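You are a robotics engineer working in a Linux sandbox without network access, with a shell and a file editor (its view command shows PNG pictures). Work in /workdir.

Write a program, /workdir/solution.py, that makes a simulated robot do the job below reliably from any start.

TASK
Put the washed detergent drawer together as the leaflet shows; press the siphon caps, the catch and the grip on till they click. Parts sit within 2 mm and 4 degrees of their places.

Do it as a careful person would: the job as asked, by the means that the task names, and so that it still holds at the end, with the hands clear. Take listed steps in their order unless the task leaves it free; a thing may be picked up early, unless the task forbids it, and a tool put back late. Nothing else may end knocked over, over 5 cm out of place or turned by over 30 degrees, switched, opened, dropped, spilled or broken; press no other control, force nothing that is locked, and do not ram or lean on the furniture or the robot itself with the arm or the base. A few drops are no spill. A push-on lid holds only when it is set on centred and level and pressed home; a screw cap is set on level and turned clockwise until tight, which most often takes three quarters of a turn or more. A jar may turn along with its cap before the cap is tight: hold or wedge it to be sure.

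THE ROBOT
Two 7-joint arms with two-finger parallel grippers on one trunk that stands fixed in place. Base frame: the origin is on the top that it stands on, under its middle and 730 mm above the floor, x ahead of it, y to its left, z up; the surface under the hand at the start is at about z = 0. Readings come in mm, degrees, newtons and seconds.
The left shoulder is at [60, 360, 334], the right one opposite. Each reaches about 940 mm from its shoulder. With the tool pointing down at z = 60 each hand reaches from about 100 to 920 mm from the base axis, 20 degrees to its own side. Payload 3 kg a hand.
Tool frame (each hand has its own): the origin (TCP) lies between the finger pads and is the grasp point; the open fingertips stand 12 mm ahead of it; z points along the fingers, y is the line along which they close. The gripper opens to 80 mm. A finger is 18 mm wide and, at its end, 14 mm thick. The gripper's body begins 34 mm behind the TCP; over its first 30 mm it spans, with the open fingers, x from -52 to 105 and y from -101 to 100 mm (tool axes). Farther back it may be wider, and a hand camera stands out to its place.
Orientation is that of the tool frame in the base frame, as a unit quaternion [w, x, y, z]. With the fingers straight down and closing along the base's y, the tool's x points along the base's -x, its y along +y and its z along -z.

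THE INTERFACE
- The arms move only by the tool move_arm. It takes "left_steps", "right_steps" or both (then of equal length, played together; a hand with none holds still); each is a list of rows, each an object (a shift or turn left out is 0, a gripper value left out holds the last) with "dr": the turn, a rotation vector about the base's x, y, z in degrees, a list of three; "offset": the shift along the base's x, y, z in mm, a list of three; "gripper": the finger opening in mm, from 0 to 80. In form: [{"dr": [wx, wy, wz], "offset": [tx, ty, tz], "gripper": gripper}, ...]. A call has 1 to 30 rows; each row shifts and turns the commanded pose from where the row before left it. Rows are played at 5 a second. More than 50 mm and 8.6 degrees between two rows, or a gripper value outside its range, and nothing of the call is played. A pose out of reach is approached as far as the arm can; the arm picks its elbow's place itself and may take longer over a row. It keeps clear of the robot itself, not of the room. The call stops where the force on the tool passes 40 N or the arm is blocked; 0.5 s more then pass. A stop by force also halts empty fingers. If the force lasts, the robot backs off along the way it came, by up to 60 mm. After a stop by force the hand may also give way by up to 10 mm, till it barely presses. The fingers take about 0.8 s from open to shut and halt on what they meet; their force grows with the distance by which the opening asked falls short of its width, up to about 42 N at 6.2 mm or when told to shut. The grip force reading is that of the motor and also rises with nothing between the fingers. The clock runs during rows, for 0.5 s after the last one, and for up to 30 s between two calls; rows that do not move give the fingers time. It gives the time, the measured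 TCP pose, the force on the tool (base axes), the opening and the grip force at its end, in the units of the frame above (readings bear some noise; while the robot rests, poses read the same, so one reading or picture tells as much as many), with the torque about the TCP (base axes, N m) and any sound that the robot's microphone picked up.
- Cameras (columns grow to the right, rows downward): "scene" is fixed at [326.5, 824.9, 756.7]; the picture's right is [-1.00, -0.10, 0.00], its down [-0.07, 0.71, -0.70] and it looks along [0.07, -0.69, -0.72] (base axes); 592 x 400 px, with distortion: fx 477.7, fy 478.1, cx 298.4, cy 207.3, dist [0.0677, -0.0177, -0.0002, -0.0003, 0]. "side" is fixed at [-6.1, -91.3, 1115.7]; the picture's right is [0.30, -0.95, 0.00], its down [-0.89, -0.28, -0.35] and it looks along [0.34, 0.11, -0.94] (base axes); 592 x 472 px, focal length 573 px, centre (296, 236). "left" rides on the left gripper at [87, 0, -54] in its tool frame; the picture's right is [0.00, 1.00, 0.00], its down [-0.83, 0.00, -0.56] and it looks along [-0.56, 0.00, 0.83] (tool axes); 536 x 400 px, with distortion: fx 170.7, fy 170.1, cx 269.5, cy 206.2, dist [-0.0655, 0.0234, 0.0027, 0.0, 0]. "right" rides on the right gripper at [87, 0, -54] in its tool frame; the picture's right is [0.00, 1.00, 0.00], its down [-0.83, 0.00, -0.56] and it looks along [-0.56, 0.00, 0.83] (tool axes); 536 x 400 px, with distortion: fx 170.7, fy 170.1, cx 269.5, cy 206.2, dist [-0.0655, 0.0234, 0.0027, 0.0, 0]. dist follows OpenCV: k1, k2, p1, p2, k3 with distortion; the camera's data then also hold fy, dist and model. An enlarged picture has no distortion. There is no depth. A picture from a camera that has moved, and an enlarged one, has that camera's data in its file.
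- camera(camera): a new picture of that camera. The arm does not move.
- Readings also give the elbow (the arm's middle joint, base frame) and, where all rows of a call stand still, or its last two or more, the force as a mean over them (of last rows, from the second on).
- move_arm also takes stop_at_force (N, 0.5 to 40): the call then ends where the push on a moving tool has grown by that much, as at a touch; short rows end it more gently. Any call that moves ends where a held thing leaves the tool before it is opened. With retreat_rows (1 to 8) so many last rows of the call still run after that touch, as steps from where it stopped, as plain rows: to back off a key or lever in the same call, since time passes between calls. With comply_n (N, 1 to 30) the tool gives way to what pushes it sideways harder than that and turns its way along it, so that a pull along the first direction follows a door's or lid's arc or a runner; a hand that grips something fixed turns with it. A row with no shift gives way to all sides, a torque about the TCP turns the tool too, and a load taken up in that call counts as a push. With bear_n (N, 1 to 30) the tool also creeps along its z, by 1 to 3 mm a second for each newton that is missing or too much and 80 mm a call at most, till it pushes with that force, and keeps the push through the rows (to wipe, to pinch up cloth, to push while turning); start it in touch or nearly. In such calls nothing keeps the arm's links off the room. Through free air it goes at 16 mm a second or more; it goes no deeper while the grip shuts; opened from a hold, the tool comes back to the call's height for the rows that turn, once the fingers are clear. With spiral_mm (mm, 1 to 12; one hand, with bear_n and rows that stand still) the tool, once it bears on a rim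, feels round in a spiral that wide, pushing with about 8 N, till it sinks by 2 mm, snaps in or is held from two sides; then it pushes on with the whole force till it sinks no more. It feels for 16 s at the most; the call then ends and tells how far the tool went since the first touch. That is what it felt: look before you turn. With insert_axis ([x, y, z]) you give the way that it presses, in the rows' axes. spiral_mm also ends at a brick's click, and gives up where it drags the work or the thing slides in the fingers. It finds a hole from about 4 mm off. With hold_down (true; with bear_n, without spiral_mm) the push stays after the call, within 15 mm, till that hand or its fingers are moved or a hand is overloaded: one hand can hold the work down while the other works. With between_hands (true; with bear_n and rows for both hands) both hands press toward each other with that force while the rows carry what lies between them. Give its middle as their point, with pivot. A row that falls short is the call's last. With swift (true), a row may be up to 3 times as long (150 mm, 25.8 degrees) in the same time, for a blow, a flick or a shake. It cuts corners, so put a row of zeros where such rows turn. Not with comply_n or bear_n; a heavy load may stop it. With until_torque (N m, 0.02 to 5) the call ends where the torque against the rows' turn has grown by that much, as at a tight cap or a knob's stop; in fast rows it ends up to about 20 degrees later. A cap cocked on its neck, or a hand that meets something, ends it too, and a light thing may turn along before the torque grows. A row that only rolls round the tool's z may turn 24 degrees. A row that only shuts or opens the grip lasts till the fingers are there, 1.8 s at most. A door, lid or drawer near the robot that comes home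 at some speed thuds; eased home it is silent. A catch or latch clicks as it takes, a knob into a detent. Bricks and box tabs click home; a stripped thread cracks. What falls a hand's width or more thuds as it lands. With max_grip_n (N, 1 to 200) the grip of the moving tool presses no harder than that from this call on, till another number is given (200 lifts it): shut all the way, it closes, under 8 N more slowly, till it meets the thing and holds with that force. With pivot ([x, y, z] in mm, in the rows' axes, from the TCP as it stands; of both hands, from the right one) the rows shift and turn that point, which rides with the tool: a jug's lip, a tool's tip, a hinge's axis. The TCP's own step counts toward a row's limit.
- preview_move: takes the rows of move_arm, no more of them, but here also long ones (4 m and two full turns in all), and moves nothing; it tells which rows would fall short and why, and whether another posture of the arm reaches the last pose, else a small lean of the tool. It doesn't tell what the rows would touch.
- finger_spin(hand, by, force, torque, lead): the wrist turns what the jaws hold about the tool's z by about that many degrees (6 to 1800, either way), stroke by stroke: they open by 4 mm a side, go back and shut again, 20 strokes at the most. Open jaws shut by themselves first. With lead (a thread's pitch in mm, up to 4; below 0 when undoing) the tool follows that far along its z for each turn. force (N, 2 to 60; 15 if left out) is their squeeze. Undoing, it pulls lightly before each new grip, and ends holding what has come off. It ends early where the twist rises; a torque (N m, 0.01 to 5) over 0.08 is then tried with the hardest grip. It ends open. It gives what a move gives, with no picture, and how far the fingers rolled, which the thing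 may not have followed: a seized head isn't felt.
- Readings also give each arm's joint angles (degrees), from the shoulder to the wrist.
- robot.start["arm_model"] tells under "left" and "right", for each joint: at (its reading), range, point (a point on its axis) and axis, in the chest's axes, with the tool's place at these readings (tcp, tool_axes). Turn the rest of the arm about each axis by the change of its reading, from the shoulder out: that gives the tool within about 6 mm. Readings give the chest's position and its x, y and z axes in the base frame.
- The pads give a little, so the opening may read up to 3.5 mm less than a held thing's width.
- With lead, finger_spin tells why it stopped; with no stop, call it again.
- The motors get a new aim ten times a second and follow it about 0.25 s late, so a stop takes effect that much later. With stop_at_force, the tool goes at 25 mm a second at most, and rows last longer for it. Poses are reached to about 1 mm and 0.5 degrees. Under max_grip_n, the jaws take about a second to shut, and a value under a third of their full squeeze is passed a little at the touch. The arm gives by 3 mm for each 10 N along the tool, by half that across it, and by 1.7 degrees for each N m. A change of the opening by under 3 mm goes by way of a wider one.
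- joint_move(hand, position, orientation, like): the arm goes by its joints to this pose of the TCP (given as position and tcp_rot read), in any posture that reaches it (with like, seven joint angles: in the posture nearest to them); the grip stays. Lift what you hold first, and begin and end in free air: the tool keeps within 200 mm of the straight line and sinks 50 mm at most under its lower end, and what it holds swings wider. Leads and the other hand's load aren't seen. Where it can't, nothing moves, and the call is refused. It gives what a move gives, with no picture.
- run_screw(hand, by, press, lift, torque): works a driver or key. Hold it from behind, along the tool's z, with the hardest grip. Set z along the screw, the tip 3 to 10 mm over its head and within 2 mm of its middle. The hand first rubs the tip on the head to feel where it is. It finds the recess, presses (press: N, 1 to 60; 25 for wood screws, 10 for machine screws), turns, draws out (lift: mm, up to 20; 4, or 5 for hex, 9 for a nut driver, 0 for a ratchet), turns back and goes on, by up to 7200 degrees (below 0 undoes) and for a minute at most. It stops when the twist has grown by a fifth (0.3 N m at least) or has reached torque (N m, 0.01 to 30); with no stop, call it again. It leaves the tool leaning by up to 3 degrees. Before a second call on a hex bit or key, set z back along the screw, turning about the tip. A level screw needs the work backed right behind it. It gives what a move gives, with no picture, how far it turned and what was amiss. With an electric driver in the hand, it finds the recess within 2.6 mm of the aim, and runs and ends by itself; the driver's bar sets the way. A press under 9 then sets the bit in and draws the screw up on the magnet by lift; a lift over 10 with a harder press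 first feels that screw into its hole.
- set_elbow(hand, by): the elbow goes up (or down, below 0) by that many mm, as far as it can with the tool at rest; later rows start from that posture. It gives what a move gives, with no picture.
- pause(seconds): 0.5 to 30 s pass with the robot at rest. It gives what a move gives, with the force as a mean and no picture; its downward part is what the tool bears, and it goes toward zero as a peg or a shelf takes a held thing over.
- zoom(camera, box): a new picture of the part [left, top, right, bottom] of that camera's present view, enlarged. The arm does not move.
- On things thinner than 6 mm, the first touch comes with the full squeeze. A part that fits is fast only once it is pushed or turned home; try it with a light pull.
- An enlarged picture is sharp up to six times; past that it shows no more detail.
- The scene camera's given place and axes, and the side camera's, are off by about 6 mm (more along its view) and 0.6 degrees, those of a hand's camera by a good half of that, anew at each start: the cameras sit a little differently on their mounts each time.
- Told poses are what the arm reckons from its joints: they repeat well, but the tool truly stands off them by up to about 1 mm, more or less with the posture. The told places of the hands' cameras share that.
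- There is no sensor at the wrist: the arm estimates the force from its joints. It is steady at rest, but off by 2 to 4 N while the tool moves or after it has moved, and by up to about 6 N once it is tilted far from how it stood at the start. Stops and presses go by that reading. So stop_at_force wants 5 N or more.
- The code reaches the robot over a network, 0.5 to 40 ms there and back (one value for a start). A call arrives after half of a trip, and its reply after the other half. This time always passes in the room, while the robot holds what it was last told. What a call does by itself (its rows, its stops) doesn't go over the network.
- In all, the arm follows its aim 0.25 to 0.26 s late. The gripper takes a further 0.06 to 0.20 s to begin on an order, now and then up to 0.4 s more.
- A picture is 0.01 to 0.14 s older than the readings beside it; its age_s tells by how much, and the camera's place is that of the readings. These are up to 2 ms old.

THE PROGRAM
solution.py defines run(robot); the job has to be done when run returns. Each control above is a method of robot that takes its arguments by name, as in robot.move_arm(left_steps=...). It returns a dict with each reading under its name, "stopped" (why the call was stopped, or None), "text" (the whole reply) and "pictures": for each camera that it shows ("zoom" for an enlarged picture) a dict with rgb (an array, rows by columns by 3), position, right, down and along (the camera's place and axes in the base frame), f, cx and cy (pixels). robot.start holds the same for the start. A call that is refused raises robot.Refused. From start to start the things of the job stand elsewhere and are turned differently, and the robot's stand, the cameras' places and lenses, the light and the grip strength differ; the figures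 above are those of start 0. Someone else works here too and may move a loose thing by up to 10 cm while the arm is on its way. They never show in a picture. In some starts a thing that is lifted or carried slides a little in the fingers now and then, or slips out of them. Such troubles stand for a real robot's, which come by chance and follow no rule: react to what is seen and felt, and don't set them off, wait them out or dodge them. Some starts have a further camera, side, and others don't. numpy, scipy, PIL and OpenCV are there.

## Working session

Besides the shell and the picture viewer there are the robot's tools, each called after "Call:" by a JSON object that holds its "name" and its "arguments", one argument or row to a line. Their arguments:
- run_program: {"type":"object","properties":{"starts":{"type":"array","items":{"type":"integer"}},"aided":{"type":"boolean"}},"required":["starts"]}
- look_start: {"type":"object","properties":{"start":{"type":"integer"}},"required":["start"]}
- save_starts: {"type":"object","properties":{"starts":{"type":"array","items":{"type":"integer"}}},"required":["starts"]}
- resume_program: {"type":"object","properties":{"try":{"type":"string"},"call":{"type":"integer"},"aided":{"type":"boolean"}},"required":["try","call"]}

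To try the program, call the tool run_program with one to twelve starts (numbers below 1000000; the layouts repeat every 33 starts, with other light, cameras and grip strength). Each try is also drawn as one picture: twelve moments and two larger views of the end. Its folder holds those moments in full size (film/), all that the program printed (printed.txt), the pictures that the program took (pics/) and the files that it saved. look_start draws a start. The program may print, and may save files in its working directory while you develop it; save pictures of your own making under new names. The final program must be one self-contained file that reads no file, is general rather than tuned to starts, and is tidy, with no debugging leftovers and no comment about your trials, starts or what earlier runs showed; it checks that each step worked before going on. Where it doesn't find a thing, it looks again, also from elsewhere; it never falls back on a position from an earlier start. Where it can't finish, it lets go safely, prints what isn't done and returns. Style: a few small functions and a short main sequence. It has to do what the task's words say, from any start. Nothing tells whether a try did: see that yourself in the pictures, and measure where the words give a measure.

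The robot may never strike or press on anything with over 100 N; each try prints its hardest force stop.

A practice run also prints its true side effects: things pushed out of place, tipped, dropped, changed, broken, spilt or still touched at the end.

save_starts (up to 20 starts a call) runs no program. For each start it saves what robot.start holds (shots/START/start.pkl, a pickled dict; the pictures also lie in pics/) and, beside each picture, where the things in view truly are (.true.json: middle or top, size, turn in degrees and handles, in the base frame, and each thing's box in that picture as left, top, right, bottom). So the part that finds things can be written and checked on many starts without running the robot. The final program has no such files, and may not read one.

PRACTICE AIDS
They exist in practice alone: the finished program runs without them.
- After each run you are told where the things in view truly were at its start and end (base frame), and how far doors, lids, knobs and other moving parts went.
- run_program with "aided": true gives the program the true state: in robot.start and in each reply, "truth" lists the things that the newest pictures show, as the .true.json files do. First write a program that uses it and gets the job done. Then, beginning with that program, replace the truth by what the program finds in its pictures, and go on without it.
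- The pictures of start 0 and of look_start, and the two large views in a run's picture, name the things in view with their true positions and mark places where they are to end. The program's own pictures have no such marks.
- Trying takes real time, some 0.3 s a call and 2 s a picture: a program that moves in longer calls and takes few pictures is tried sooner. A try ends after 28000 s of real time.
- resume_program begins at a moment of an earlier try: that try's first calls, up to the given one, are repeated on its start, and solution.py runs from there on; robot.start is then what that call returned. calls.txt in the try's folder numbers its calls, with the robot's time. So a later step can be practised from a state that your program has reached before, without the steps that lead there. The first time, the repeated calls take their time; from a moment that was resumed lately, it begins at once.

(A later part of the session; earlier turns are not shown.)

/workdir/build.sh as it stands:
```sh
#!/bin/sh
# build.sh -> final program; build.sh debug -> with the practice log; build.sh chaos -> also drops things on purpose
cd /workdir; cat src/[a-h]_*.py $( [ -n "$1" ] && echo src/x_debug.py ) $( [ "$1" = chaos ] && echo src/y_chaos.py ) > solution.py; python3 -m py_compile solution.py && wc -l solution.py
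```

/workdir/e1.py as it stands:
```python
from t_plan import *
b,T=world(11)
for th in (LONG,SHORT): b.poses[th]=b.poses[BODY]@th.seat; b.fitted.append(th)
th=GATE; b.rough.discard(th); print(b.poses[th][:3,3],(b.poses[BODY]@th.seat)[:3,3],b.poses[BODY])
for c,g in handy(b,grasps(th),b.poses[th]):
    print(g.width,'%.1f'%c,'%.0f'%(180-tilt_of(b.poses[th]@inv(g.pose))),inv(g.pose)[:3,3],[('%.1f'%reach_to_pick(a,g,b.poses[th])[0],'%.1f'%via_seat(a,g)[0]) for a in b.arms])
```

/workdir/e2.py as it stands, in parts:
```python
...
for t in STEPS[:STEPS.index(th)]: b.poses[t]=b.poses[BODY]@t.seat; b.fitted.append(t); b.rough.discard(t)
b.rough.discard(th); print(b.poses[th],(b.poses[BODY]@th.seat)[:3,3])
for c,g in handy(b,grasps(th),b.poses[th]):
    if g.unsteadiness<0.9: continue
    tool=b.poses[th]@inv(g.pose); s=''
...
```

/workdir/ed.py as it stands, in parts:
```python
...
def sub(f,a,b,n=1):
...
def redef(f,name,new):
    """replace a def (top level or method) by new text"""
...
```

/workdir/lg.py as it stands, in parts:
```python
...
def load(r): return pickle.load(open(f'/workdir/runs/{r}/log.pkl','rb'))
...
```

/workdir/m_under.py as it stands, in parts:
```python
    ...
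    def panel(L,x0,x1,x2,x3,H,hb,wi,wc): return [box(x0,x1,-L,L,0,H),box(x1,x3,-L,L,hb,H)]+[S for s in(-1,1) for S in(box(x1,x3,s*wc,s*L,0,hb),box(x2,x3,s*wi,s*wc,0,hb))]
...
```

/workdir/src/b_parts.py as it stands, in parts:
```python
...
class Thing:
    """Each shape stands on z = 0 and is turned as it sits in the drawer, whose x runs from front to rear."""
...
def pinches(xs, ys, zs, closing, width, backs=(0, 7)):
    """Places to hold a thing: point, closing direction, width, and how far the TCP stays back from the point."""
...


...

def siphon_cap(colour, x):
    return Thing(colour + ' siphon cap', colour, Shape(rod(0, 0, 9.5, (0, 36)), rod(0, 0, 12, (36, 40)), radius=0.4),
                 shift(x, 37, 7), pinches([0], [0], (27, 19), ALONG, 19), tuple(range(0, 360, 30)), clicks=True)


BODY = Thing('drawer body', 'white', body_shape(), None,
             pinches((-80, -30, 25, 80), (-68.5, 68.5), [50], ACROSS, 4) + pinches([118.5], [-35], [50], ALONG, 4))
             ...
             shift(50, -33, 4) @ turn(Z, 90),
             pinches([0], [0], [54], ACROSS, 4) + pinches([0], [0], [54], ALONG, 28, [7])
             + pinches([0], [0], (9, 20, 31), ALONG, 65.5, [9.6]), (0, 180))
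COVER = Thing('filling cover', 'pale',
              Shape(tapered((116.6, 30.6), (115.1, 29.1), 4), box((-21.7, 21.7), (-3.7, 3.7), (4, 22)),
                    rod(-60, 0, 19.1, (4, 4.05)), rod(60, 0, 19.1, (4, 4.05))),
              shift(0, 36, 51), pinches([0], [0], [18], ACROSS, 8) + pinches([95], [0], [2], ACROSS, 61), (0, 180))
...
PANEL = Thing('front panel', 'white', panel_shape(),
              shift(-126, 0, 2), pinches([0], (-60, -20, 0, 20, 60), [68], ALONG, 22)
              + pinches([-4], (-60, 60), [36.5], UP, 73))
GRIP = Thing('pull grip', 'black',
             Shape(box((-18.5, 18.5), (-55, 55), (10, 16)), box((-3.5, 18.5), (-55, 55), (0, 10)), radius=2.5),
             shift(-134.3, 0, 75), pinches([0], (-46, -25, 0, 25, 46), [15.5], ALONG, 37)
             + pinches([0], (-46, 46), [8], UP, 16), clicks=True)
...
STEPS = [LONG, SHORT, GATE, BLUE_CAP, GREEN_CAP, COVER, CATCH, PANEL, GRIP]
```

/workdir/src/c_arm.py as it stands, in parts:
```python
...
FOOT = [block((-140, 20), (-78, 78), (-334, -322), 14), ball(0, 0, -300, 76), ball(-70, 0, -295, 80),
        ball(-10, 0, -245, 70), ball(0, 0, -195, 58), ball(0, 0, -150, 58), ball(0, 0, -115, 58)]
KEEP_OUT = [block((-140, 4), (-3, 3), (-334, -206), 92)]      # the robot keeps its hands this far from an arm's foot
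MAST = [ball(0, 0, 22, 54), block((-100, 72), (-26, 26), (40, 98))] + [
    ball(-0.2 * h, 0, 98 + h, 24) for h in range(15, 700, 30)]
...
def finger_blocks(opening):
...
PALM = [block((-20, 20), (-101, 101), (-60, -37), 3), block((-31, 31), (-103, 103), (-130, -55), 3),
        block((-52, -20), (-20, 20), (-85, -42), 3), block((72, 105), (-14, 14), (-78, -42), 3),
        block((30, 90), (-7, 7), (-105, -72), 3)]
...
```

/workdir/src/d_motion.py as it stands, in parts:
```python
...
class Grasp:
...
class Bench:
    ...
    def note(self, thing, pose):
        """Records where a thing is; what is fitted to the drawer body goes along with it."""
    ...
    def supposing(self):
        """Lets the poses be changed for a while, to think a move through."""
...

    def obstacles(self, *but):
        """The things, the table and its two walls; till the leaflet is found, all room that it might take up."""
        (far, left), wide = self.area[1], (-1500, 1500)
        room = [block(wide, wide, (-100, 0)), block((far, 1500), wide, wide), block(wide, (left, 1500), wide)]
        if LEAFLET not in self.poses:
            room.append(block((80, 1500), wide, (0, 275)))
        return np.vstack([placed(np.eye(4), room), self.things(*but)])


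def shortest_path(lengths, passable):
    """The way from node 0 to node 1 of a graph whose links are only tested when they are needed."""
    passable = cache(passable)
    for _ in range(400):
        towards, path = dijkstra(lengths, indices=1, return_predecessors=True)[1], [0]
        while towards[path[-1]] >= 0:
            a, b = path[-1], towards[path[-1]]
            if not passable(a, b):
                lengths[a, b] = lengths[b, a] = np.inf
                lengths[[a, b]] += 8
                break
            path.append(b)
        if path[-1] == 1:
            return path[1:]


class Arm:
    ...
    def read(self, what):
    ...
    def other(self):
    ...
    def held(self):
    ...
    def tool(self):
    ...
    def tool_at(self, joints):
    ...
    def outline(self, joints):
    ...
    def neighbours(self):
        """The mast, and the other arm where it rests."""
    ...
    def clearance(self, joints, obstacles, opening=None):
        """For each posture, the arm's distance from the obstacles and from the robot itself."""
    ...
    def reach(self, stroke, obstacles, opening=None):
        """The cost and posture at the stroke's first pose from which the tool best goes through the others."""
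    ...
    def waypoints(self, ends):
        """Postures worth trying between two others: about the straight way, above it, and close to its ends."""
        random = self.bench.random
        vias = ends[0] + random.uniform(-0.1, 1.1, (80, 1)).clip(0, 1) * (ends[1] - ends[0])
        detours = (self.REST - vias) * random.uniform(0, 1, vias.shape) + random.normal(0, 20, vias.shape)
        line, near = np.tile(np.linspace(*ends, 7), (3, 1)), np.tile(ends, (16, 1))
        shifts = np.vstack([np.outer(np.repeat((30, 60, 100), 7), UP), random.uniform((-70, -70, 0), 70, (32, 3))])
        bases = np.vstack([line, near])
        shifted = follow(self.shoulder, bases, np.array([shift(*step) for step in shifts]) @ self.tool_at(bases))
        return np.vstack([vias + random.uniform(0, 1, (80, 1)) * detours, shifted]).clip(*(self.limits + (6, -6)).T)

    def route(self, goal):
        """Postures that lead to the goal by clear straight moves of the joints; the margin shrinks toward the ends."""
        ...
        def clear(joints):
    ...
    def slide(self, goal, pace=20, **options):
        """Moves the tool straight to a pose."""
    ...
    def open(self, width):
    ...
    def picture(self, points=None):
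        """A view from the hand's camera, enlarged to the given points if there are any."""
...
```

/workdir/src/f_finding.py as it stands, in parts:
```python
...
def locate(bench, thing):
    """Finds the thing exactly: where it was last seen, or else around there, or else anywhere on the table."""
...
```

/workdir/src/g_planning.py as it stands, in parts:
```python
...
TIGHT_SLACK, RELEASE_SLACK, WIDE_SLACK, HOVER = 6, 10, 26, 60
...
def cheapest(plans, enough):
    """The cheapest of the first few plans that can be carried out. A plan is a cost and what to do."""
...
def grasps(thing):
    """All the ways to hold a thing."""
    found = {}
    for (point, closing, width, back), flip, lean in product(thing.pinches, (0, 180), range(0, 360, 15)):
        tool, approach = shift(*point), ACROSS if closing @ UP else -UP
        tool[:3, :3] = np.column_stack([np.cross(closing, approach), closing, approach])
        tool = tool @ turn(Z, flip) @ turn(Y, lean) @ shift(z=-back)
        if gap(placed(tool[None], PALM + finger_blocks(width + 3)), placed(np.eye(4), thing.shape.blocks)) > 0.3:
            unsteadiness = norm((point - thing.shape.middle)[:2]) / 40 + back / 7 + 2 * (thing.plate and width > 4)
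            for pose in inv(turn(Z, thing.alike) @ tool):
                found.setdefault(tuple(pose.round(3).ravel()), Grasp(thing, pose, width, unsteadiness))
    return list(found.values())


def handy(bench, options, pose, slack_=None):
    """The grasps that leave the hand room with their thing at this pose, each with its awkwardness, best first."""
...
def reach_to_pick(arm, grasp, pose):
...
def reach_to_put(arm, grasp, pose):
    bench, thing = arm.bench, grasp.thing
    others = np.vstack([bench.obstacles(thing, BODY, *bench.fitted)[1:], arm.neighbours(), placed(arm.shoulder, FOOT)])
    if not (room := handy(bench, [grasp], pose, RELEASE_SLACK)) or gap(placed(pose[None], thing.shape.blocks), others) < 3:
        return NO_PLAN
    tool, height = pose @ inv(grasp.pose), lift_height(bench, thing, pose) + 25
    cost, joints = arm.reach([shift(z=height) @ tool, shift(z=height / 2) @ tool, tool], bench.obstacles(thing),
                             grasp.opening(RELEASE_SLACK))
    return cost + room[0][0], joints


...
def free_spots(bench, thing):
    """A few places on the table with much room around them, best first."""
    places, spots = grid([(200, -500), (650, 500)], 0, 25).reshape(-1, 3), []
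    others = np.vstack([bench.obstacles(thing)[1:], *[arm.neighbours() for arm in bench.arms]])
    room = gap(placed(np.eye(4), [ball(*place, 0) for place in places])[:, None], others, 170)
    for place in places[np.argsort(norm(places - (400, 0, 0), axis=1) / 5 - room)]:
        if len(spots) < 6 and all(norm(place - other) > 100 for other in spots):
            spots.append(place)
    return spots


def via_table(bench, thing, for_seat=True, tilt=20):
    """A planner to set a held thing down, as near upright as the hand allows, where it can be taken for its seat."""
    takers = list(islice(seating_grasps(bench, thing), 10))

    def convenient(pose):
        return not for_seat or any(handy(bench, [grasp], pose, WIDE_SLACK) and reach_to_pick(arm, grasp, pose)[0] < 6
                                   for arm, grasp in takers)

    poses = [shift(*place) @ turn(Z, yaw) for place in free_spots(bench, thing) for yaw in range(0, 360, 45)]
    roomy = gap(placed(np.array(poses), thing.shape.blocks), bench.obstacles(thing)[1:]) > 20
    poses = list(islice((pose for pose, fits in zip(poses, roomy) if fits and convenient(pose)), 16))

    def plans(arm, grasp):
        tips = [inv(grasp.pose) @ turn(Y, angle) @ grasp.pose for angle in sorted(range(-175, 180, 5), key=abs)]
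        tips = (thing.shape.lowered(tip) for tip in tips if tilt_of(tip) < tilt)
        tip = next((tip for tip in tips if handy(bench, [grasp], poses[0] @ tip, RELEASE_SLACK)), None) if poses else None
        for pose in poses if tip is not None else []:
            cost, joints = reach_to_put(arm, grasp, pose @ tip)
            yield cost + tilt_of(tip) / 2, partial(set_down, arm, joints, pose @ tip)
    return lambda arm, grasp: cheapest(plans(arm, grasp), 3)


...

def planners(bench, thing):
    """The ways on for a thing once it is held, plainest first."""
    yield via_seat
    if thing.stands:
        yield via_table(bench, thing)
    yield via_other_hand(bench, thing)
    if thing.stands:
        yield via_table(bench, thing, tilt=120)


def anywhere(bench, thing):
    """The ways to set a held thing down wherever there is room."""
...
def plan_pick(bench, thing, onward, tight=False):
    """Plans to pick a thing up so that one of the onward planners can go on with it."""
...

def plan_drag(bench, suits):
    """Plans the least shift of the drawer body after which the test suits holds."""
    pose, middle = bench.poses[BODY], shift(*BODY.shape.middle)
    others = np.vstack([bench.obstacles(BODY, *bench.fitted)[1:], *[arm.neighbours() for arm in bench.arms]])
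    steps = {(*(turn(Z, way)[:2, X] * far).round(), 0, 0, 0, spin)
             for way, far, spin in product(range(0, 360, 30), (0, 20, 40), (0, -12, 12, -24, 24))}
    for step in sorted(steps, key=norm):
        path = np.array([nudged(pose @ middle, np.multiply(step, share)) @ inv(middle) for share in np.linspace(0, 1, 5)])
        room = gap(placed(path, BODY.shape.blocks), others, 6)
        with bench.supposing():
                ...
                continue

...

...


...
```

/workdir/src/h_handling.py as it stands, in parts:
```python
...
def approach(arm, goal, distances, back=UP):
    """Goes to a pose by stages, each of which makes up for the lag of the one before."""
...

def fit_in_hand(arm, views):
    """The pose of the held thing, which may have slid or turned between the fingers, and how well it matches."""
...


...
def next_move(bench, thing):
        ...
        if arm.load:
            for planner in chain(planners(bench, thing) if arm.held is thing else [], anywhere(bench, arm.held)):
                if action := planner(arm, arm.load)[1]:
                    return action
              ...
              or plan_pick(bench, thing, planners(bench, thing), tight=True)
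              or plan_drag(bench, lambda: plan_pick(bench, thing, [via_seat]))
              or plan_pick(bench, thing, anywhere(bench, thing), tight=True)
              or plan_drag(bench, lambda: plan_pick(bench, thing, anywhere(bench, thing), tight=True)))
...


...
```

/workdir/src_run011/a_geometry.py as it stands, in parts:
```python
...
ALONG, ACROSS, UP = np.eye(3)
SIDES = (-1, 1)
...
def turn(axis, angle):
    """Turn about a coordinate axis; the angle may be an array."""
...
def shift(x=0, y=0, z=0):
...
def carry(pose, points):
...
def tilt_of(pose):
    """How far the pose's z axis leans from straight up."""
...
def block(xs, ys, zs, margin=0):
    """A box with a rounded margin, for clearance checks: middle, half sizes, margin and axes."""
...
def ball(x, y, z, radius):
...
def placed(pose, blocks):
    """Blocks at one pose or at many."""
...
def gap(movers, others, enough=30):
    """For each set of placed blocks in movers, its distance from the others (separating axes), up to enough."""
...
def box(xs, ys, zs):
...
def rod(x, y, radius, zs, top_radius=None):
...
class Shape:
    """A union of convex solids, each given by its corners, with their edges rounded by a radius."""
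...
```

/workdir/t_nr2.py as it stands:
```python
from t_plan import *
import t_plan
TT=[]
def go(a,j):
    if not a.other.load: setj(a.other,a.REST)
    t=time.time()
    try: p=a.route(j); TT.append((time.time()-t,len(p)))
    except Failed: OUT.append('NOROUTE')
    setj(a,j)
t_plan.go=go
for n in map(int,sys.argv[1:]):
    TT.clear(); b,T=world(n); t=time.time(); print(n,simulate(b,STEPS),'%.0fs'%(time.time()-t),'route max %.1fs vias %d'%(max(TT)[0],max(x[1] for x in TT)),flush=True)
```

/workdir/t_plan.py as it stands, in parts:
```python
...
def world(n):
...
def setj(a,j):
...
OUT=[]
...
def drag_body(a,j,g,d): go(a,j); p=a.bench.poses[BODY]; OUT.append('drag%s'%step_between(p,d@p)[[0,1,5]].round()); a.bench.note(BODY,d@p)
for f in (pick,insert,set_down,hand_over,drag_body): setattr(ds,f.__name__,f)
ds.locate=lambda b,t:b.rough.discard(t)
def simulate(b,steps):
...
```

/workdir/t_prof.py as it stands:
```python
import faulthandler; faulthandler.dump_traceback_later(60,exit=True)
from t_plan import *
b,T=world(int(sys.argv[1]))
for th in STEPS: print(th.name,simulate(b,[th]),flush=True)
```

```bash
cd /workdir && cat > ko6.py <<'E'
from ko5 import *
P=(0,2,10,25,50,75,90,98)
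for name in ('own','other','mast'):
  for wide in (0,1):
    Dd=[d for d in DATA if 'body' in d['why'] and d['name']==name and (d['opening']>60)==wide]
    T=np.array([shift(*-d['c'])@d['tool'] for d in Dd]); K=placed(np.eye(4),MAST) if name=='mast' else placed(shift(z=334),KEEP_OUT)
    w=gap(placed(T,[block((0,0),(0,0),(-330,-130),0)]),K,200)
    G=np.array([gap(placed(T,[p]),K,150) for p in PALM]); f=gap(placed(T,finger_blocks(80 if wide else 36)),K if name=='mast' else placed(shift(z=334),FOOT),150)
    ok=w>75 if 0 else (T[:,:3,2]*np.array([d['way'] for d in Dd])).sum(1)<=0.01
    for i in range(5):
        s=ok&(G.argmin(0)==i)
        if s.sum()>3: print(name,wide,'block',i,s.sum(),np.percentile(G[i][s],P).round())
    print(name,wide,'finger',np.percentile(f[ok],P).round())
E
python3 ko6.py; python3 t_prof.py 21 2>&1 | head -24
```

```text
own 0 block 0 13 [-21. -20. -17.  -6.  -0.  23.  32.  35.]
own 0 block 1 9 [-22. -22. -20. -13. -11.  -2.   2.   4.]
own 0 block 2 11 [ 1.  1.  2.  4. 21. 21. 27. 82.]
own 0 block 3 49 [-24. -23. -14.  -6.   1.   4.  11.  34.]
own 0 finger [ 20.  21.  27.  35.  57.  87. 111. 122.]
own 1 block 0 9 [-18. -16.  -9.  -6.   9.  14.  47.  96.]
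own 1 block 1 15 [-17. -15. -11.  -8.  -6.  -1.   1.   4.]
own 1 block 2 13 [ 2.  2.  3.  3. 15. 26. 33. 51.]
own 1 block 3 32 [-18. -17. -14.  -4.   1.   6.  12.  20.]
own 1 finger [ 17.  19.  23.  31.  51.  68. 104. 124.]
other 0 block 0 39 [-12. -10.  -8.  -6.  -1.  32.  42.  50.]
other 0 block 1 70 [-19. -17. -12.  -9.  -4.   1.   5.  68.]
other 0 block 2 116 [-2. -0.  1.  2.  3.  8. 21. 33.]
other 0 block 3 151 [-17.  -9.  -7.  -3.   4.   7.  18.  37.]
other 0 finger [ 13.  25.  33.  41.  58.  83. 107. 127.]
other 1 block 0 37 [-24. -15.  -6.  -4.   1.  12.  37.  55.]
other 1 block 1 94 [-17. -15. -12.  -9.  -4.  -1.   3.  12.]
other 1 block 2 117 [ 1.  1.  2.  3.  4.  6. 24. 34.]
other 1 block 3 141 [-28.  -8.  -6.  -3.   4.   8.  12.  48.]
other 1 finger [ 16.  23.  31.  39.  53.  70. 106. 126.]
mast 0 block 0 40 [-44. -42. -34. -20.  -9.   3.  10.  56.]
mast 0 block 1 19 [-31. -29. -25. -21. -14.  -9.  11.  58.]
mast 0 block 2 20 [-38. -37. -35. -30. -25. -19. -11.  -3.]
mast 0 block 3 30 [-36. -33. -25. -22. -13.  -6.  -0.  14.]
mast 0 finger [-33. -25. -20. -12.   0.  23.  42. 104.]
mast 1 block 0 38 [-40. -37. -31. -23. -11.  -4.   4.  23.]
mast 1 block 1 17 [-31. -30. -28. -21. -12.  -4.  14.  35.]
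mast 1 block 2 17 [-44. -42. -37. -33. -28.  -9.  24.  42.]
mast 1 block 3 31 [-37. -36. -31. -21. -17. -10.  -7.   5.]
mast 1 finger [-24. -23. -15.  -6.   3.  22.  58.  76.]
long divider  | r0
short divider  | l0
liquid gate  | r15
blue siphon cap  | r0
green siphon cap  | r0
filling cover  | r0
Timeout (0:01:00)!
Thread 0x00007f7226b0e780 (most recent call first):
  File "/workdir/src/c_arm.py", line 38 in link_poses
  File "/workdir/src/c_arm.py", line 71 in follow
  File "/workdir/src/d_motion.py", line 175 in reach
  File "/workdir/src/g_planning.py", line 58 in reach_to_put
  File "/workdir/src/g_planning.py", line 66 in plan
  File "/workdir/src/g_planning.py", line 9 in <genexpr>
  File "/workdir/src/g_planning.py", line 9 in cheapest
  File "/workdir/src/g_planning.py", line 68 in via_seat
  File "/workdir/src/g_planning.py", line 161 in <genexpr>
  File "/workdir/src/g_planning.py", line 9 in <genexpr>
  File "/workdir/src/g_planning.py", line 9 in cheapest
  File "/workdir/src/g_planning.py", line 163 in plan_pick
  File "/workdir/src/h_handling.py", line 192 in next_move
  File "/workdir/t_plan.py", line 35 in simulate
  File "/workdir/t_prof.py", line 4 in <module>
```

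```bash
cd /workdir
sed -i 's/later(60/later(200/' t_prof.py; (timeout 400 python3 t_nr2.py 11 4 23 25 27 29 31 > p1.txt 2>&1 &); python3 t_prof.py 21 2>&1 | head -24; python3 e2.py 21 6 | head -20; cat p1.txt
```

```text
long divider  | r0
short divider  | l0
liquid gate  | r15
blue siphon cap  | r0
green siphon cap  | r0
filling cover  | r0
release catch  | cat drag[17.  0. 12.] r15 down(catch 600,-150 t0) r0
front panel  | r0
pull grip  | gri l0 down( grip 400,-100 t0) r0
[[ -0.19   0.98   0.   293.  ]
 [ -0.98  -0.19   0.    51.  ]
 [  0.     0.     1.     0.  ]
 [  0.     0.     0.     1.  ]] [141.05 -13.74  30.  ]
22 1.0 [ 0.  0. -1.] [ 0.98 -0.19  0.  ] ko 30  | n80 free 10 own 30 1.3 seat inf | n40 free 10 own 30 1.1 seat inf
22 2.2 [ 0.  0. -1.] [-0.98  0.19  0.  ] ko 30  | n80 free 5 own 30 1.1 seat inf | n36 free 5 own 30 1.1 seat inf
22 2.5 [-0.25  0.05 -0.97] [ 0.95 -0.18 -0.26] ko 30  | n38 free 8 own 30 1.3 seat inf | n38 free 8 own 30 1.1 seat inf
22 2.5 [-0.25  0.05 -0.97] [-0.95  0.18  0.26] ko 30  | n38 free 8 own 30 0.9 seat inf | n38 free 8 own 30 1.0 seat inf
26 3.5 [ 0.  0. -1.] [0.19 0.98 0.  ] ko 30  | n82 free 2 own 30 1.1 seat inf | n29 free 2 own 30 1.4 seat inf
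26 3.5 [ 0.  0. -1.] [-0.19 -0.98  0.  ] ko 30  | n75 free 2 own 30 2.0 seat inf | n43 free 2 own 30 0.9 seat inf
22 4.0 [-0.49  0.1  -0.87] [-0.85  0.17  0.5 ] ko 30  | n40 free 6 own 30 0.8 seat inf | n35 free 6 own 30 0.9 seat inf
22 4.0 [-0.49  0.1  -0.87] [ 0.85 -0.17 -0.5 ] ko 30  | n40 free 1 own 30 1.2 seat inf | n35 free 1 own 30 1.2 seat inf
22 4.2 [ 0.25 -0.05 -0.97] [ 0.95 -0.18  0.26] ko 30  | n151 free 4 own 30 1.8 seat inf | n68 free 4 own 30 1.3 seat inf
22 5.5 [-0.69  0.13 -0.71] [-0.69  0.13  0.71] ko 30  | n38 free 5 own 30 0.7 seat inf | n32 free 5 own 30 0.9 seat inf
```

```bash
cd /workdir && pkill -f t_nr2; python3 - <<'E'
from ed import *
sub('b','pinches([0], [0], [54], ALONG, 28, [7])','pinches([0], [0], [56], ALONG, 28, [7])')
E
(timeout 400 python3 t_nr2.py 23 25 27 29 31 > p1.txt 2>&1 &); timeout 300 python3 t_nr2.py 11 4; cat p1.txt
```

```text
23  | l0 | l0 | r15 | r0 | r0 | r0 | r0 | r0 | r0 96s route max 60.2s vias 2
25  | l0 | r0 | r0 | cap drag[20. -0.  0.] l0 | l0 | l15 | r45 | r0 | r0 52s route max 0.7s vias 2
27  | l0 | r0 | r0 | r0 | r0 | r0 | l0 | l0 | l0 29s route max 0.5s vias 2
29  | l0 | r0 | r0 | r0 | l0 | l0 | l0 | r0 | r0 27s route max 1.0s vias 2
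31  | l0 | r0 | r0 | l0 | l0 | l0 | l0 | r0 | r0 28s route max 0.6s vias 2
```

```bash
cd /workdir && sed -i 's/b.fitted.append(th)$/b.fitted.append(th); b.rough.discard(th)/' e1.py; python3 e1.py | grep '^28'; sed -i 's/later(200/later(70/' t_prof.py; cat > t_nr.py <<'E'
from t_plan import *
import t_plan
np.set_printoptions(suppress=True, precision=0, linewidth=200)
def go(a,j):
    if not a.other.load: setj(a.other,a.REST)
    t=time.time()
    p=a.route(j)
    if time.time()-t>6:
        b=a.bench; ob=np.vstack([b.obstacles(a.held),a.other.outline(a.other.joints)])
        print('SLOW',a.name,a.held and a.held.name,a.joints,j,a.tool[:3,3],a.tool_at(j)[:3,3],a.clearance(np.array([a.joints,j]),ob),time.time()-t)
        print(a.clearance(np.linspace(a.joints,j,20),ob)); print(p,a.tool_at(p)[:,:3,3]); sys.exit()
    setj(a,j)
t_plan.go=go
b,T=world(int(sys.argv[1])); print(simulate(b,STEPS))
E
(python3 t_nr.py 23 > p0.txt 2>&1 &) ; python3 t_prof.py 11 2>&1 | head -24; sleep 25; cat p0.txt
```

```text
28 3.0 0 [-0. -0. 63.] [('inf', '6.5'), ('inf', '6.6')]
28 3.0 0 [ 0.  0. 63.] [('8.5', '6.5'), ('1.9', '6.6')]
28 4.5 15 [ 0.    1.81 62.76] [('inf', 'inf'), ('1.2', 'inf')]
28 4.5 15 [-0.   -1.81 62.76] [('inf', 'inf'), ('inf', 'inf')]
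28 4.5 15 [ 0.    1.81 62.76] [('inf', 'inf'), ('inf', 'inf')]
28 4.5 15 [ 0.   -1.81 62.76] [('inf', 'inf'), ('inf', 'inf')]
28 6.0 30 [ 0.    3.5  62.06] [('4.2', 'inf'), ('2.6', 'inf')]
28 6.0 30 [ 0.   -3.5  62.06] [('inf', 'inf'), ('inf', 'inf')]
28 6.0 30 [ 0.    3.5  62.06] [('3.0', 'inf'), ('1.2', 'inf')]
28 6.0 30 [-0.   -3.5  62.06] [('inf', 'inf'), ('inf', 'inf')]
28 7.5 45 [ 0.    4.95 60.95] [('1.6', 'inf'), ('1.3', 'inf')]
28 7.5 45 [-0.   -4.95 60.95] [('inf', 'inf'), ('inf', 'inf')]
28 7.5 45 [ 0.   -4.95 60.95] [('inf', 'inf'), ('inf', 'inf')]
28 7.5 45 [ 0.    4.95 60.95] [('0.9', 'inf'), ('1.2', 'inf')]
28 9.0 60 [ 0.   -6.06 59.5 ] [('inf', 'inf'), ('inf', 'inf')]
28 9.0 60 [ 0.    6.06 59.5 ] [('0.7', 'inf'), ('inf', 'inf')]
28 10.5 75 [ 0.   -6.76 57.81] [('inf', 'inf'), ('inf', 'inf')]
28 12.0 90 [ 0. -7. 56.] [('inf', 'inf'), ('inf', 'inf')]
28 13.1 75 [ 0.    6.76 57.81] [('inf', 'inf'), ('inf', 'inf')]
long divider  | div r0 over(25,-48)
short divider  | r0
liquid gate  | r0
blue siphon cap  | l0
Timeout (0:01:10)!
Thread 0x00007fb37c8ec780 (most recent call first):
  File "/workdir/src/a_geometry.py", line 131 in gap
  File "/workdir/src/g_planning.py", line 36 in handy
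  File "/workdir/src/g_planning.py", line 158 in plan_pick
  File "/workdir/src/h_handling.py", line 195 in <lambda>
  File "/workdir/src/g_planning.py", line 191 in plan_drag
  File "/workdir/src/h_handling.py", line 195 in next_move
  File "/workdir/t_plan.py", line 35 in simulate
  File "/workdir/t_prof.py", line 4 in <module>
SLOW left long divider [  0.   6.   5. 153.  -1.  21. -89.] [ 71.  83. -92. 170.  87.  83.  79.] [474. 397. 103.] [244. 152. 129.] (array([30., 30.]), array([30., 30.])) 63.54631948471069
(array([  30.,    5.,  -21.,  -57.,  -93., -122., -142., -149., -145., -129., -103.,  -71.,  -37.,  -31.,  -39.,  -36.,  -12.,    7.,   22.,   30.]), array([ 30.,  30.,  30.,  30.,  30.,  30.,  19., -11., -31., -41., -41., -31., -11.,  12.,  11.,  17.,  30.,  30.,  30.,  30.]))
[[  81.  -18. -122.  115.  -24.  106.   34.]
 [  71.   83.  -92.  170.   87.   83.   79.]] [[310.  34. 271.]
 [244. 152. 129.]]
```

```bash
cd /workdir && cat > ko7.py <<'E'
from ko5 import *
Dd=[d for d in DATA if 'body' in d['why'] and d['name']!='mast' and d['tool'][:3,2]@d['way']<=0.01]
T=np.array([shift(*-d['c'])@d['tool'] for d in Dd])
far=gap(placed(np.array([d['tool'] for d in Dd]),PALM),placed(np.eye(4),MAST),100)
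g=gap(placed(T,PALM),placed(shift(z=334),KEEP_OUT),150); ok=(g<16)&(far>40); T=T[ok]; print(len(ok),ok.sum())
P=(0,2,10,25,50,75,90,95,98)
r=norm(T[:,:2,3],axis=1); g=g[ok]
print('now',np.percentile(g,P).round(),'near',(r<140).sum(),np.percentile(g[r<140],P).round())
G=np.array([gap(placed(T,[p]),placed(shift(z=334),KEEP_OUT),150) for p in PALM]).T
for i in np.argsort(r)[:28]: print('r %.0f z %.0f lean %.0f dir %.0f'%(r[i],T[i,2,3],180-tilt_of(T[i]),np.degrees(np.arctan2(T[i,1,3],T[i,0,3]))),G[i].round())
def model(x): return np.array([block((-140,x[0]),(-abs(x[1]),abs(x[1])),(-50,x[2]),x[3]),block((-20,0),(0,0),(0,x[4]),x[5])])
H=placed(T,PALM)
def res(x): return gap(H,model(x),150)
s=least_squares(res,[4,3,80,92,140,75],loss='soft_l1',f_scale=3,diff_step=1e-2); print(s.x,s.cost,np.percentile(res(s.x),P).round(),np.percentile(res(s.x)[r<140],P).round())
E
python3 ko7.py
```

```text
916 791
now [-28. -17.  -9.  -4.   1.   5.   8.  10.  13.] near 165 [-28. -21.  -8.  -5.   2.   8.  12.  14.  15.]
r 101 z 72 lean 58 dir 59 [22. 31.  9. 75. 78.]
r 109 z 30 lean 59 dir -40 [30. 40. 55. -9. 25.]
r 110 z 26 lean 55 dir 74 [ 25.  34.  52. -17.  17.]
r 111 z 70 lean 45 dir 26 [23. 28.  5. 92. 83.]
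r 111 z 82 lean 47 dir 45 [24. 30.  7. 90. 84.]
r 113 z 52 lean 59 dir -55 [34. 44. 59. -0. 32.]
r 114 z 87 lean 46 dir -63 [22. 27.  6. 90. 84.]
r 116 z 44 lean 58 dir 19 [36. 46. 62. -2. 31.]
r 116 z 49 lean 62 dir -49 [34. 45. 57.  6. 38.]
r 117 z 79 lean 37 dir -19 [ 22.  24.  56. -24.   9.]
r 117 z 97 lean 39 dir -82 [ 26.  30.  10. 101.  87.]
r 118 z 56 lean 62 dir 51 [40. 51. 64. 12. 43.]
r 118 z 75 lean 38 dir -26 [ 25.  27.   2. 100.  86.]
r 118 z 70 lean 39 dir 37 [ 25.  28.   3. 100.  86.]
r 118 z 56 lean 46 dir 38 [29. 35. 11. 97. 89.]
r 118 z 73 lean 38 dir 18 [ 25.  27.   2. 100.  86.]
r 119 z 47 lean 40 dir 59 [ 27.  30.   6. 100.  88.]
r 119 z 65 lean 45 dir -13 [30. 36. 12. 98. 91.]
r 119 z 42 lean 62 dir -51 [42. 53. 65.  9. 42.]
r 119 z 65 lean 46 dir 33 [30. 35. 12. 97. 90.]
r 119 z 54 lean 49 dir -58 [ 34.  40.  64. -13.  20.]
r 119 z 46 lean 41 dir 59 [ 27.  30.   6. 100.  88.]
r 119 z 65 lean 48 dir 13 [32. 38. 15. 97. 92.]
r 119 z 35 lean 61 dir -44 [41. 52. 65.  6. 39.]
r 119 z 77 lean 40 dir 48 [26. 29.  4. 99. 87.]
r 120 z 79 lean 51 dir 69 [27. 34. 15. 92. 90.]
r 120 z 71 lean 52 dir 42 [35. 43. 64.  1. 32.]
r 120 z 82 lean 44 dir -22 [30. 34. 11. 99. 90.]
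[ 10.95  10.14  96.45  84.68 130.63  93.49] 8125.410711285524 [-27. -17. -10.  -4.   0.   4.   7.  11.  15.] [-27. -19.  -6.  -3.   2.   9.  15.  17.  17.]
```

```bash
cd /workdir && sed -i 's/if g.unsteadiness<0.9: continue/if gap(placed((b.poses[th]@inv(g.pose))[None],PALM),placed(b.arms[1].shoulder,KEEP_OUT))[0]<float(sys.argv[3]): continue/' e2.py; python3 e2.py 11 4 -14
```

```text
[[   0.47    0.88    0.    173.  ]
 [  -0.88    0.47    0.   -420.  ]
 [   0.      0.      1.      0.  ]
 [   0.      0.      0.      1.  ]] [379.57 -76.33   7.  ]
19 1.5 [-0.22  0.14 -0.97] [ 0.82 -0.51 -0.26] ko -12  | n0 free -99 own -99 inf seat 3.3 | n61 free 15 own -12 inf seat 3.4
19 1.7 [-0.22  0.14 -0.97] [ 0.82 -0.51 -0.26] ko -12  | n0 free -99 own -99 inf seat inf | n64 free 7 own -12 inf seat inf
19 2.5 [-0.22  0.14 -0.97] [ 0.82 -0.51 -0.26] ko -10  | n0 free -99 own -99 inf seat 4.7 | n61 free 13 own -10 inf seat 4.7
19 6.5 [-0.33  0.62 -0.71] [-0.33  0.62  0.71] ko -12  | n0 free -99 own -99 inf seat inf | n51 free 6 own -12 inf seat inf
```

```bash
cd /workdir && sed 's/^b.rough.discard(th); print/del b.poses[COVER]; b.rough.discard(th); print/' e2.py > e3.py; python3 e3.py 11 4 -14
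```

```text
[[   0.47    0.88    0.    173.  ]
 [  -0.88    0.47    0.   -420.  ]
 [   0.      0.      1.      0.  ]
 [   0.      0.      0.      1.  ]] [379.57 -76.33   7.  ]
19 1.5 [-0.22  0.14 -0.97] [ 0.82 -0.51 -0.26] ko -12  | n0 free -99 own -99 inf seat 3.3 | n61 free 15 own -12 inf seat 3.4
19 1.5 [-0.22  0.14 -0.97] [ 0.82 -0.51 -0.26] ko -12  | n0 free -99 own -99 inf seat inf | n64 free 7 own -12 inf seat inf
19 2.5 [-0.22  0.14 -0.97] [ 0.82 -0.51 -0.26] ko -10  | n0 free -99 own -99 inf seat 4.7 | n61 free 13 own -10 inf seat 4.7
19 4.0 [-0.42  0.26 -0.87] [ 0.73 -0.46 -0.5 ] ko 7  | n0 free -99 own -99 inf seat inf | n28 free 6 own 7 inf seat inf
19 4.0 [-0.5   0.02 -0.87] [ 0.87 -0.03 -0.5 ] ko 1  | n0 free -99 own -99 inf seat inf | n32 free 6 own 1 inf seat inf
19 4.0 [-0.23  0.44 -0.87] [ 0.41 -0.76 -0.5 ] ko -0  | n0 free -99 own -99 inf seat inf | n31 free 6 own -0 inf seat inf
19 5.5 [-0.33  0.62 -0.71] [-0.33  0.62  0.71] ko -12  | n0 free -99 own -99 inf seat inf | n51 free 10 own -12 inf seat inf
19 5.5 [-0.6   0.37 -0.71] [-0.6   0.37  0.71] ko -12  | n0 free -99 own -99 inf seat inf | n51 free 10 own -12 inf seat inf
19 5.5 [-0.71  0.02 -0.71] [-0.71  0.02  0.71] ko -14  | n0 free -99 own -99 inf seat inf | n51 free 10 own -14 inf seat inf
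19 5.5 [-0.62 -0.33 -0.71] [-0.62 -0.33  0.71] ko -11  | n24 free 10 own -11 inf seat inf | n37 free 10 own -11 inf seat inf
```

```bash
cd /workdir && python3 - <<'E'
from ed import *
redef('b','pinches','''
def pinches(xs, ys, zs, closing, width, backs=(0, 7), shaky=0):
    """Places to hold a thing: point, closing direction, width, how far the TCP stays back, and how unsure it is."""
    return [(point, closing, width, back, shaky) for point in box(xs, ys, zs) for back in backs]
''')
sub('b','ALONG, 28, [7])','ALONG, 28, [7], 2)')
redef('b','siphon_cap','''
def siphon_cap(colour, x):
    shape = Shape(rod(0, 0, 9.5, (0, 36)), rod(0, 0, 12, (36, 40)), radius=0.4)
    holds = pinches([0], [0], (27, 19), ALONG, 19) + pinches([0], [0], [38], ALONG, 24, [4], 6)
    return Thing(colour + ' siphon cap', colour, shape, shift(x, 37, 7), holds, tuple(range(0, 360, 30)), clicks=True)
''')
sub('g','(point, closing, width, back), flip','(point, closing, width, back, shaky), flip')
sub('g','+ 2 * (thing.plate and width > 4)','+ shaky')
sub('g','''def planners(bench, thing):''','''def within_reach(bench, thing, limit=np.inf):
    pose = bench.poses[thing]
    options = product(handy(bench, grasps(thing), pose), bench.arms)
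    return any(cost < limit and cost + reach_to_pick(arm, grasp, pose)[0] < limit for (cost, grasp), arm in options)


def room_along(bench, thing, path, *but):
    """How much room a thing has around it at each of these poses on the table."""
    return gap(placed(path, thing.shape.blocks), bench.surroundings(thing, *but))


def via_sweep(bench, thing):
    """A planner to use a held part as a rake, for a thing that lies where no hand gets at it."""
    pose, corners, sweeps = bench.poses[thing], bench.corners(thing), []
    for far, yaw in [] if within_reach(bench, thing) else product((100, 60), range(0, 360, 15)):
        frame = shift(*corners.mean(0)[:2]) @ turn(Z, yaw)
        path = np.array([shift(*frame[:3, X] * distance) for distance in range(0, far + 1, 10)])
        with bench.supposing():
            bench.note(thing, path[-1] @ pose)
            if room_along(bench, thing, path[1:] @ pose).min() > 3 and within_reach(bench, thing, 9):
                sweeps.append((frame @ shift(carry(inv(frame), corners)[:, X].min() - 6), path))

    def plans(arm, grasp):
        for (behind, path), spin, side in product(sweeps, turn(Z, (0, 90, 180, 270)), SIDES):
            front, half, _ = carry(spin, grasp.thing.shape.bounds).max(0)
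            start = behind @ shift(-front, side * (half - 12), 2) @ spin
            if half > front and grasp.tries < 2 and room_along(bench, grasp.thing, path @ start, thing).min() > 8:
                cost, joints = reach_to_put(arm, grasp, start)
                yield cost, partial(sweep, arm, joints, start, path[-1], thing)
    return lambda arm, grasp: cheapest(plans(arm, grasp), 6)


def planners(bench, thing):''')
sub('d','''    def obstacles(self, *but):''','''    def surroundings(self, *but):
        """All that stands on the table, with the robot at rest."""
        return np.vstack([self.obstacles(*but)[1:], *[arm.neighbours() for arm in self.arms]])

    def obstacles(self, *but):''')
sub('g','''    others = np.vstack([bench.obstacles(thing)[1:], *[arm.neighbours() for arm in bench.arms]])
    room = gap(placed(np.eye(4), [ball(*place, 0) for place in places])[:, None], others, 170)''','''    room = gap(placed(np.eye(4), [ball(*place, 0) for place in places])[:, None], bench.surroundings(thing), 170)''')
sub('g','''    others = np.vstack([bench.obstacles(BODY, *bench.fitted)[1:], *[arm.neighbours() for arm in bench.arms]])
''','')
sub('g','room = gap(placed(path, BODY.shape.blocks), others, 6)','room = room_along(bench, BODY, path, *bench.fitted).clip(None, 6)')
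sub('g','''    others = np.vstack([bench.obstacles(thing, BODY, *bench.fitted)[1:], arm.neighbours(), placed(arm.shoulder, FOOT)])
    if not (room := handy(bench, [grasp], pose, RELEASE_SLACK)) or gap(placed(pose[None], thing.shape.blocks), others) < 3:
''','''    room = handy(bench, [grasp], pose, RELEASE_SLACK)
    if not room or room_along(bench, thing, pose[None], BODY, *bench.fitted) < 3:
''')
sub('g','roomy = gap(placed(np.array(poses), thing.shape.blocks), bench.obstacles(thing)[1:]) > 20','roomy = room_along(bench, thing, np.array(poses)) > 20')
sub('g','''def plan_drag(bench, suits):''','''def plan_raking(bench, thing):
    """Plans to pick up a long part with which this one can be swept into reach."""
    rakes, planner = [part for part in (COVER, PANEL, GRIP) if part not in bench.fitted + [thing]], via_sweep(bench, thing)
    for rake in (part for part in rakes if plan_pick(bench, part, [planner])):
        locate(bench, rake)
        return plan_pick(bench, rake, [planner])


def plan_drag(bench, suits):''')
sub('h','''def fit_in_hand(arm, views):''','''def sweep(arm, joints, start, move, thing):
    bench = arm.bench
    arm.go(joints)
    arm.load.tries += 1
    arm.load.pose = inv(arm.tool) @ fit_in_hand(arm, [arm.picture(bench.corners(arm.held))])[0]
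    try:
        approach(arm, start @ inv(arm.load.pose), (20, 8, 0))
        arm.slide(move @ arm.tool, 4, stop_at_force=10)
        bench.note(thing, move @ bench.poses[thing])
    finally:
        arm.slide(shift(z=HOVER) @ arm.tool, 10)
    locate(bench, thing)


def fit_in_hand(arm, views):''')
sub('h','''            for planner in chain(planners(bench, thing) if arm.held is thing else [], anywhere(bench, arm.held)):
''','''            onward = planners(bench, thing) if arm.held is thing else [via_sweep(bench, thing)]
            for planner in chain(onward, anywhere(bench, arm.held)):
''')
sub('h','''              or plan_drag(bench, lambda: plan_pick(bench, thing, [via_seat]))
''','''              or plan_raking(bench, thing)
              or plan_drag(bench, lambda: plan_pick(bench, thing, [via_seat]))
''')
s=open('t_plan.py').read()
s=s.replace("for f in (pick,insert,","def sweep(a,j,s,m,t): go(a,j); a.load.tries+=1; OUT.append('sweep%s'%m[:2,3].round()); a.bench.poses[t]=m@a.bench.poses[t]\nfor f in (sweep,pick,insert,")
open('t_plan.py','w').write(s)
E
cat > t_nr2.py <<'E'
"""offline plans; saves each routing problem to routes/N.pkl (routes themselves are not computed)"""
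from t_plan import *
import t_plan
TT=[]; os.makedirs('routes',exist_ok=True)
def go(a,j):
    if not a.other.load: setj(a.other,a.REST)
    b=a.bench; TT.append(dict(poses={t.name:p for t,p in b.poses.items()},rough=[t.name for t in b.rough],arm=a.name,goal=j,readings={k:v for k,v in b.readings.items() if k.startswith(('left','right'))},loads=[x.load and (x.held.name,x.load.pose,x.load.width,0) for x in b.arms]))
    setj(a,j)
t_plan.go=go
for n in map(int,sys.argv[1:]):
    TT.clear(); b,T=world(n); t=time.time(); print(n,simulate(b,STEPS),'%.0fs'%(time.time()-t),flush=True); pickle.dump(TT,open(f'routes/{n}.pkl','wb'))
E
(timeout 1500 python3 t_nr2.py 11 $(seq 0 2 32) > p0.txt 2>&1 &); (timeout 1500 python3 t_nr2.py 17 1 3 5 7 9 13 15 $(seq 19 2 31) > p1.txt 2>&1 &) ; sleep 570; cat p0.txt p1.txt
```

```text
11  | div r0 over(25,-48) | r0 | r0 | l0 | cap r60 down(n cap 600,-225 t0) r0 | r45 | l0 | l0 | r0 59s
0  | l0 | l0 | l0 | r0 | l0 | r0 | l0 | r0 | l0 40s
2  | r0 | r0 | r15 | r0 | l0 | r0 | r15 | pan drag[-3.  0. 12.] r0 | r0 49s
4  | div l0 over(100,-22) | l0 | l0 | cap r0 down(panel 475,-375 t0) r45 down(n cap 275,-475 t0) r0 | l0 | r0 | r0 | r15 | gri l0 down( grip 300,-175 t0) r15 106s
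6  | l0 | r0 | r0 | r0 | r0 | r0 | l0 | r0 | r0 28s
8  | div l15 down(vider 350,-425 t0) r0 | l0 | l0 | l0 | r0 | r0 | r0 | r0 | l0 35s
10  | r0 | r0 | r0 | l0 | l0 | cov r0 down(panel 475,-475 t0) r0 | r0 | r0 | l0 30s
12  | r0 | r0 | r0 | l0 | l0 | l0 | cat l0 down(catch 250,-225 t0) l0 | r0 | r0 37s
14  | r0 | r0 | r0 | r0 | r0 | l0 | l0 | r0 | l0 25s
16  | l0 | r0 | r0 | l0 | l0 | l0 | l15 | r0 | r0 27s
18  | div l60 down(vider 275,-475 t0) r0 | l0 | l0 | r0 | r0 | l0 | l0 | r0 | l0 30s
20  | l0 | r0 | r0 | r0 | r0 | r0 | cat l45 down(catch 250,-175 t0) l0 | r0 | r15 38s
22  | div l0 over(75,-22) | r0 | r0 | r0 | r0 | r0 | r0 | l0 | r0 52s
17  | r0 | r0 | r0 | l0 | l0 | l0 | cat r0 sweep[  0. 100.] down(panel 375,-225 t0) l15 down(catch 300,-400 t0) l0 | l0 | l0 81s
1  | r0 | l0 | r15 | l0 | r0 | l0 | cat r15 down(catch 225,-100 t0) r0 | r0 | r0 31s
3  | r0 | r0 | r0 | r15 | l0 | r0 | cat l30 down(catch 600,425 t0) l0 | r0 | l0 28s
5  | r0 | l0 | l0 | l0 | r0 | l0 | l0 | l0 | l0 29s
7  | r0 | r0 | r0 | r0 | r0 | r15 | r0 | r0 | r0 28s
9  | r0 | r0 | r0 | r0 | r15 | l0 | cat l0 down(catch 250,-250 t0) l0 | r0 | r0 34s
13  | div l0 over(75,-22) | r0 | r0 | l0 | l0 | l0 | l0 | r0 | r0 53s
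15  | l0 | l0 | l0 | l0 | r0 | r0 | r0 | r0 | r0 29s
19  | div l0 over(25,-100) | r0 | r0 | cap drag[17. 10. -0.] r0 | r0 | r0 | r0 | r0 | l0 66s
21  | r0 | l0 | r15 | r0 | r0 | r0 | cat drag[17.  0. 12.] r15 down(catch 600,-150 t0) r0 | r0 | gri l0 down( grip 400,-100 t0) r0 91s
23  | l0 | l0 | r15 | l0 | r0 | r0 | r0 | r0 | r0 34s
```

```bash
cd /workdir && cat > t_route.py <<'E'
"""route benchmark on routes/*.pkl: t_route.py [all] ; keeps the hard ones in routes/hard.pk"""
from t_plan import *
def setup(n,d,W={}):
    if n not in W: W[n]=world(n)[0]
    b=W[n]; b.poses={BY[k]:p for k,p in d['poses'].items()}; b.rough={BY[k] for k in d['rough']}; b.readings.update(d['readings'])
    for a,l in zip(b.arms,d['loads']): a.load=l and Grasp(BY[l[0]],*l[1:])
    return b.arms[d['arm']=='right']
if __name__=='__main__':
  if sys.argv[1:]==['all']:
    H=[]
    for n in range(33):
        for d in pickle.load(open(f'routes/{n}.pkl','rb')):
            a=setup(n,d); ob=np.vstack([a.bench.obstacles(a.held),a.other.outline(a.other.joints)])
            c=np.min(a.clearance(np.linspace(a.joints,d['goal'],30),ob),0)
            if c.min()<-35 or c.min()<0 and c[[0,-1]].min()<12: H.append((n,d))
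    print(len(H)); pickle.dump(H,open('routes/hard.pk','wb'))
  else:
    out=[]
    for n,d in pickle.load(open('routes/hard.pk','rb'))[int(sys.argv[1])::2]:
        a=setup(n,d); ob=np.vstack([a.bench.obstacles(a.held),a.other.outline(a.other.joints)]); t=time.time()
        try: p=np.vstack([a.joints,a.route(d['goal'])])
        except Failed: print('FAIL',n); continue
        out.append((time.time()-t,len(p)-1,norm(np.diff(p,axis=0),axis=1).sum()/norm(p[0]-p[-1])))
    print(np.percentile(out,(50,90,98,100),axis=0).T,np.mean(out,0))
E
sleep 200; tail -n 5 p0.txt p1.txt; python3 t_route.py all
```

```text
==> p0.txt <==
24  | l0 | l0 | l0 | r0 | r0 | r0 | r0 | r0 | l0 27s
26  | div l0 over(75,-22) | l0 | l0 | r0 | r0 | r0 | cat drag[-0.  3. 12.] r0 down(catch 325,-125 t0) r0 | l0 | l0 58s
28  | div l0 over(-50,25) | r0 | r0 | l15 | r0 | r0 | r0 | r0 | r0 61s
30  | l0 | l0 | l0 | l0 | r0 | r0 | cat drag[17. -7. 12.] l0 down(catch 375,50 t0) r15 | r0 | r0 64s
32  | r0 | r0 | r0 | r0 | r0 | l0 | cat l30 down(catch 300,-300 t0) l0 | l0 | l0 33s

==> p1.txt <==
23  | l0 | l0 | r15 | l0 | r0 | r0 | r0 | r0 | r0 34s
25  | l0 | r0 | r0 | cap drag[20. -0.  0.] l0 | l0 | l15 | r45 | r0 | r0 73s
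27  | l0 | r0 | r0 | r0 | r0 | r0 | l0 | l0 | l0 28s
29  | l0 | r0 | r0 | r0 | l0 | l0 | l0 | r0 | r0 24s
31  | l0 | r0 | r0 | l0 | l0 | l0 | l0 | r0 | r0 26s
35
```

```bash
cd /workdir && for p in 8 25 60; do sed -i -E "s/lengths\[\[a, b\]\] \+= [0-9]+/lengths[[a, b]] += $p/" src/d_motion.py; echo pen $p; python3 t_route.py 0 & python3 t_route.py 1; wait; done
```

```text
pen 8
[[ 1.16  4.   35.68 49.06]
 [ 2.    3.    4.36  5.  ]
 [ 1.3   1.75  2.25  2.46]] [4.07 2.47 1.4 ]
[[ 1.96 18.95 64.21 81.7 ]
 [ 2.    3.    3.    3.  ]
 [ 1.41  2.24  2.79  2.96]] [8.17 2.39 1.6 ]
pen 25
[[ 0.85  1.93 12.04 16.6 ]
 [ 2.    3.    4.36  5.  ]
 [ 1.3   1.88  2.29  2.46]] [1.71 2.41 1.4 ]
[[ 1.08  7.18 53.47 73.81]
 [ 2.    3.    3.    3.  ]
 [ 1.39  2.34  2.79  2.96]] [5.87 2.33 1.59]
pen 60
[[ 0.64  1.66 10.42 14.38]
 [ 2.    3.    3.68  4.  ]
 [ 1.33  1.85  2.27  2.46]] [1.51 2.24 1.4 ]
[[ 0.82  3.92  9.32 10.94]
 [ 2.    3.    3.    3.  ]
 [ 1.5   2.36  2.79  2.96]] [1.8  2.39 1.63]
```

```bash
cd /workdir && python3 - <<'E'
from ed import *
sub('d','lengths[[a, b]] += 60','lengths[[a, b]] += 40       # other links of these nodes are likely to be blocked too')
sub('d','for _ in range(400):','for _ in range(250):')
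sub('d','(self.REST - vias) * random.uniform(0, 1, vias.shape)','(self.REST - vias) * random.uniform(0, 1, vias.shape) ** np.resize((3, 0.5), 7)')
E
python3 t_route.py 0 & python3 t_route.py 1; wait; ./build.sh debug; cp -r src src_run014
```

```text
[[0.64 1.7  7.22 9.82]
 [2.   3.   3.68 4.  ]
 [1.3  1.83 2.47 2.77]] [1.22 2.29 1.4 ]
[[ 0.81  3.35 17.91 24.88]
 [ 2.    3.    3.    3.  ]
 [ 1.51  2.84  4.37  5.1 ]] [2.5  2.33 1.87]
1678 solution.py
```

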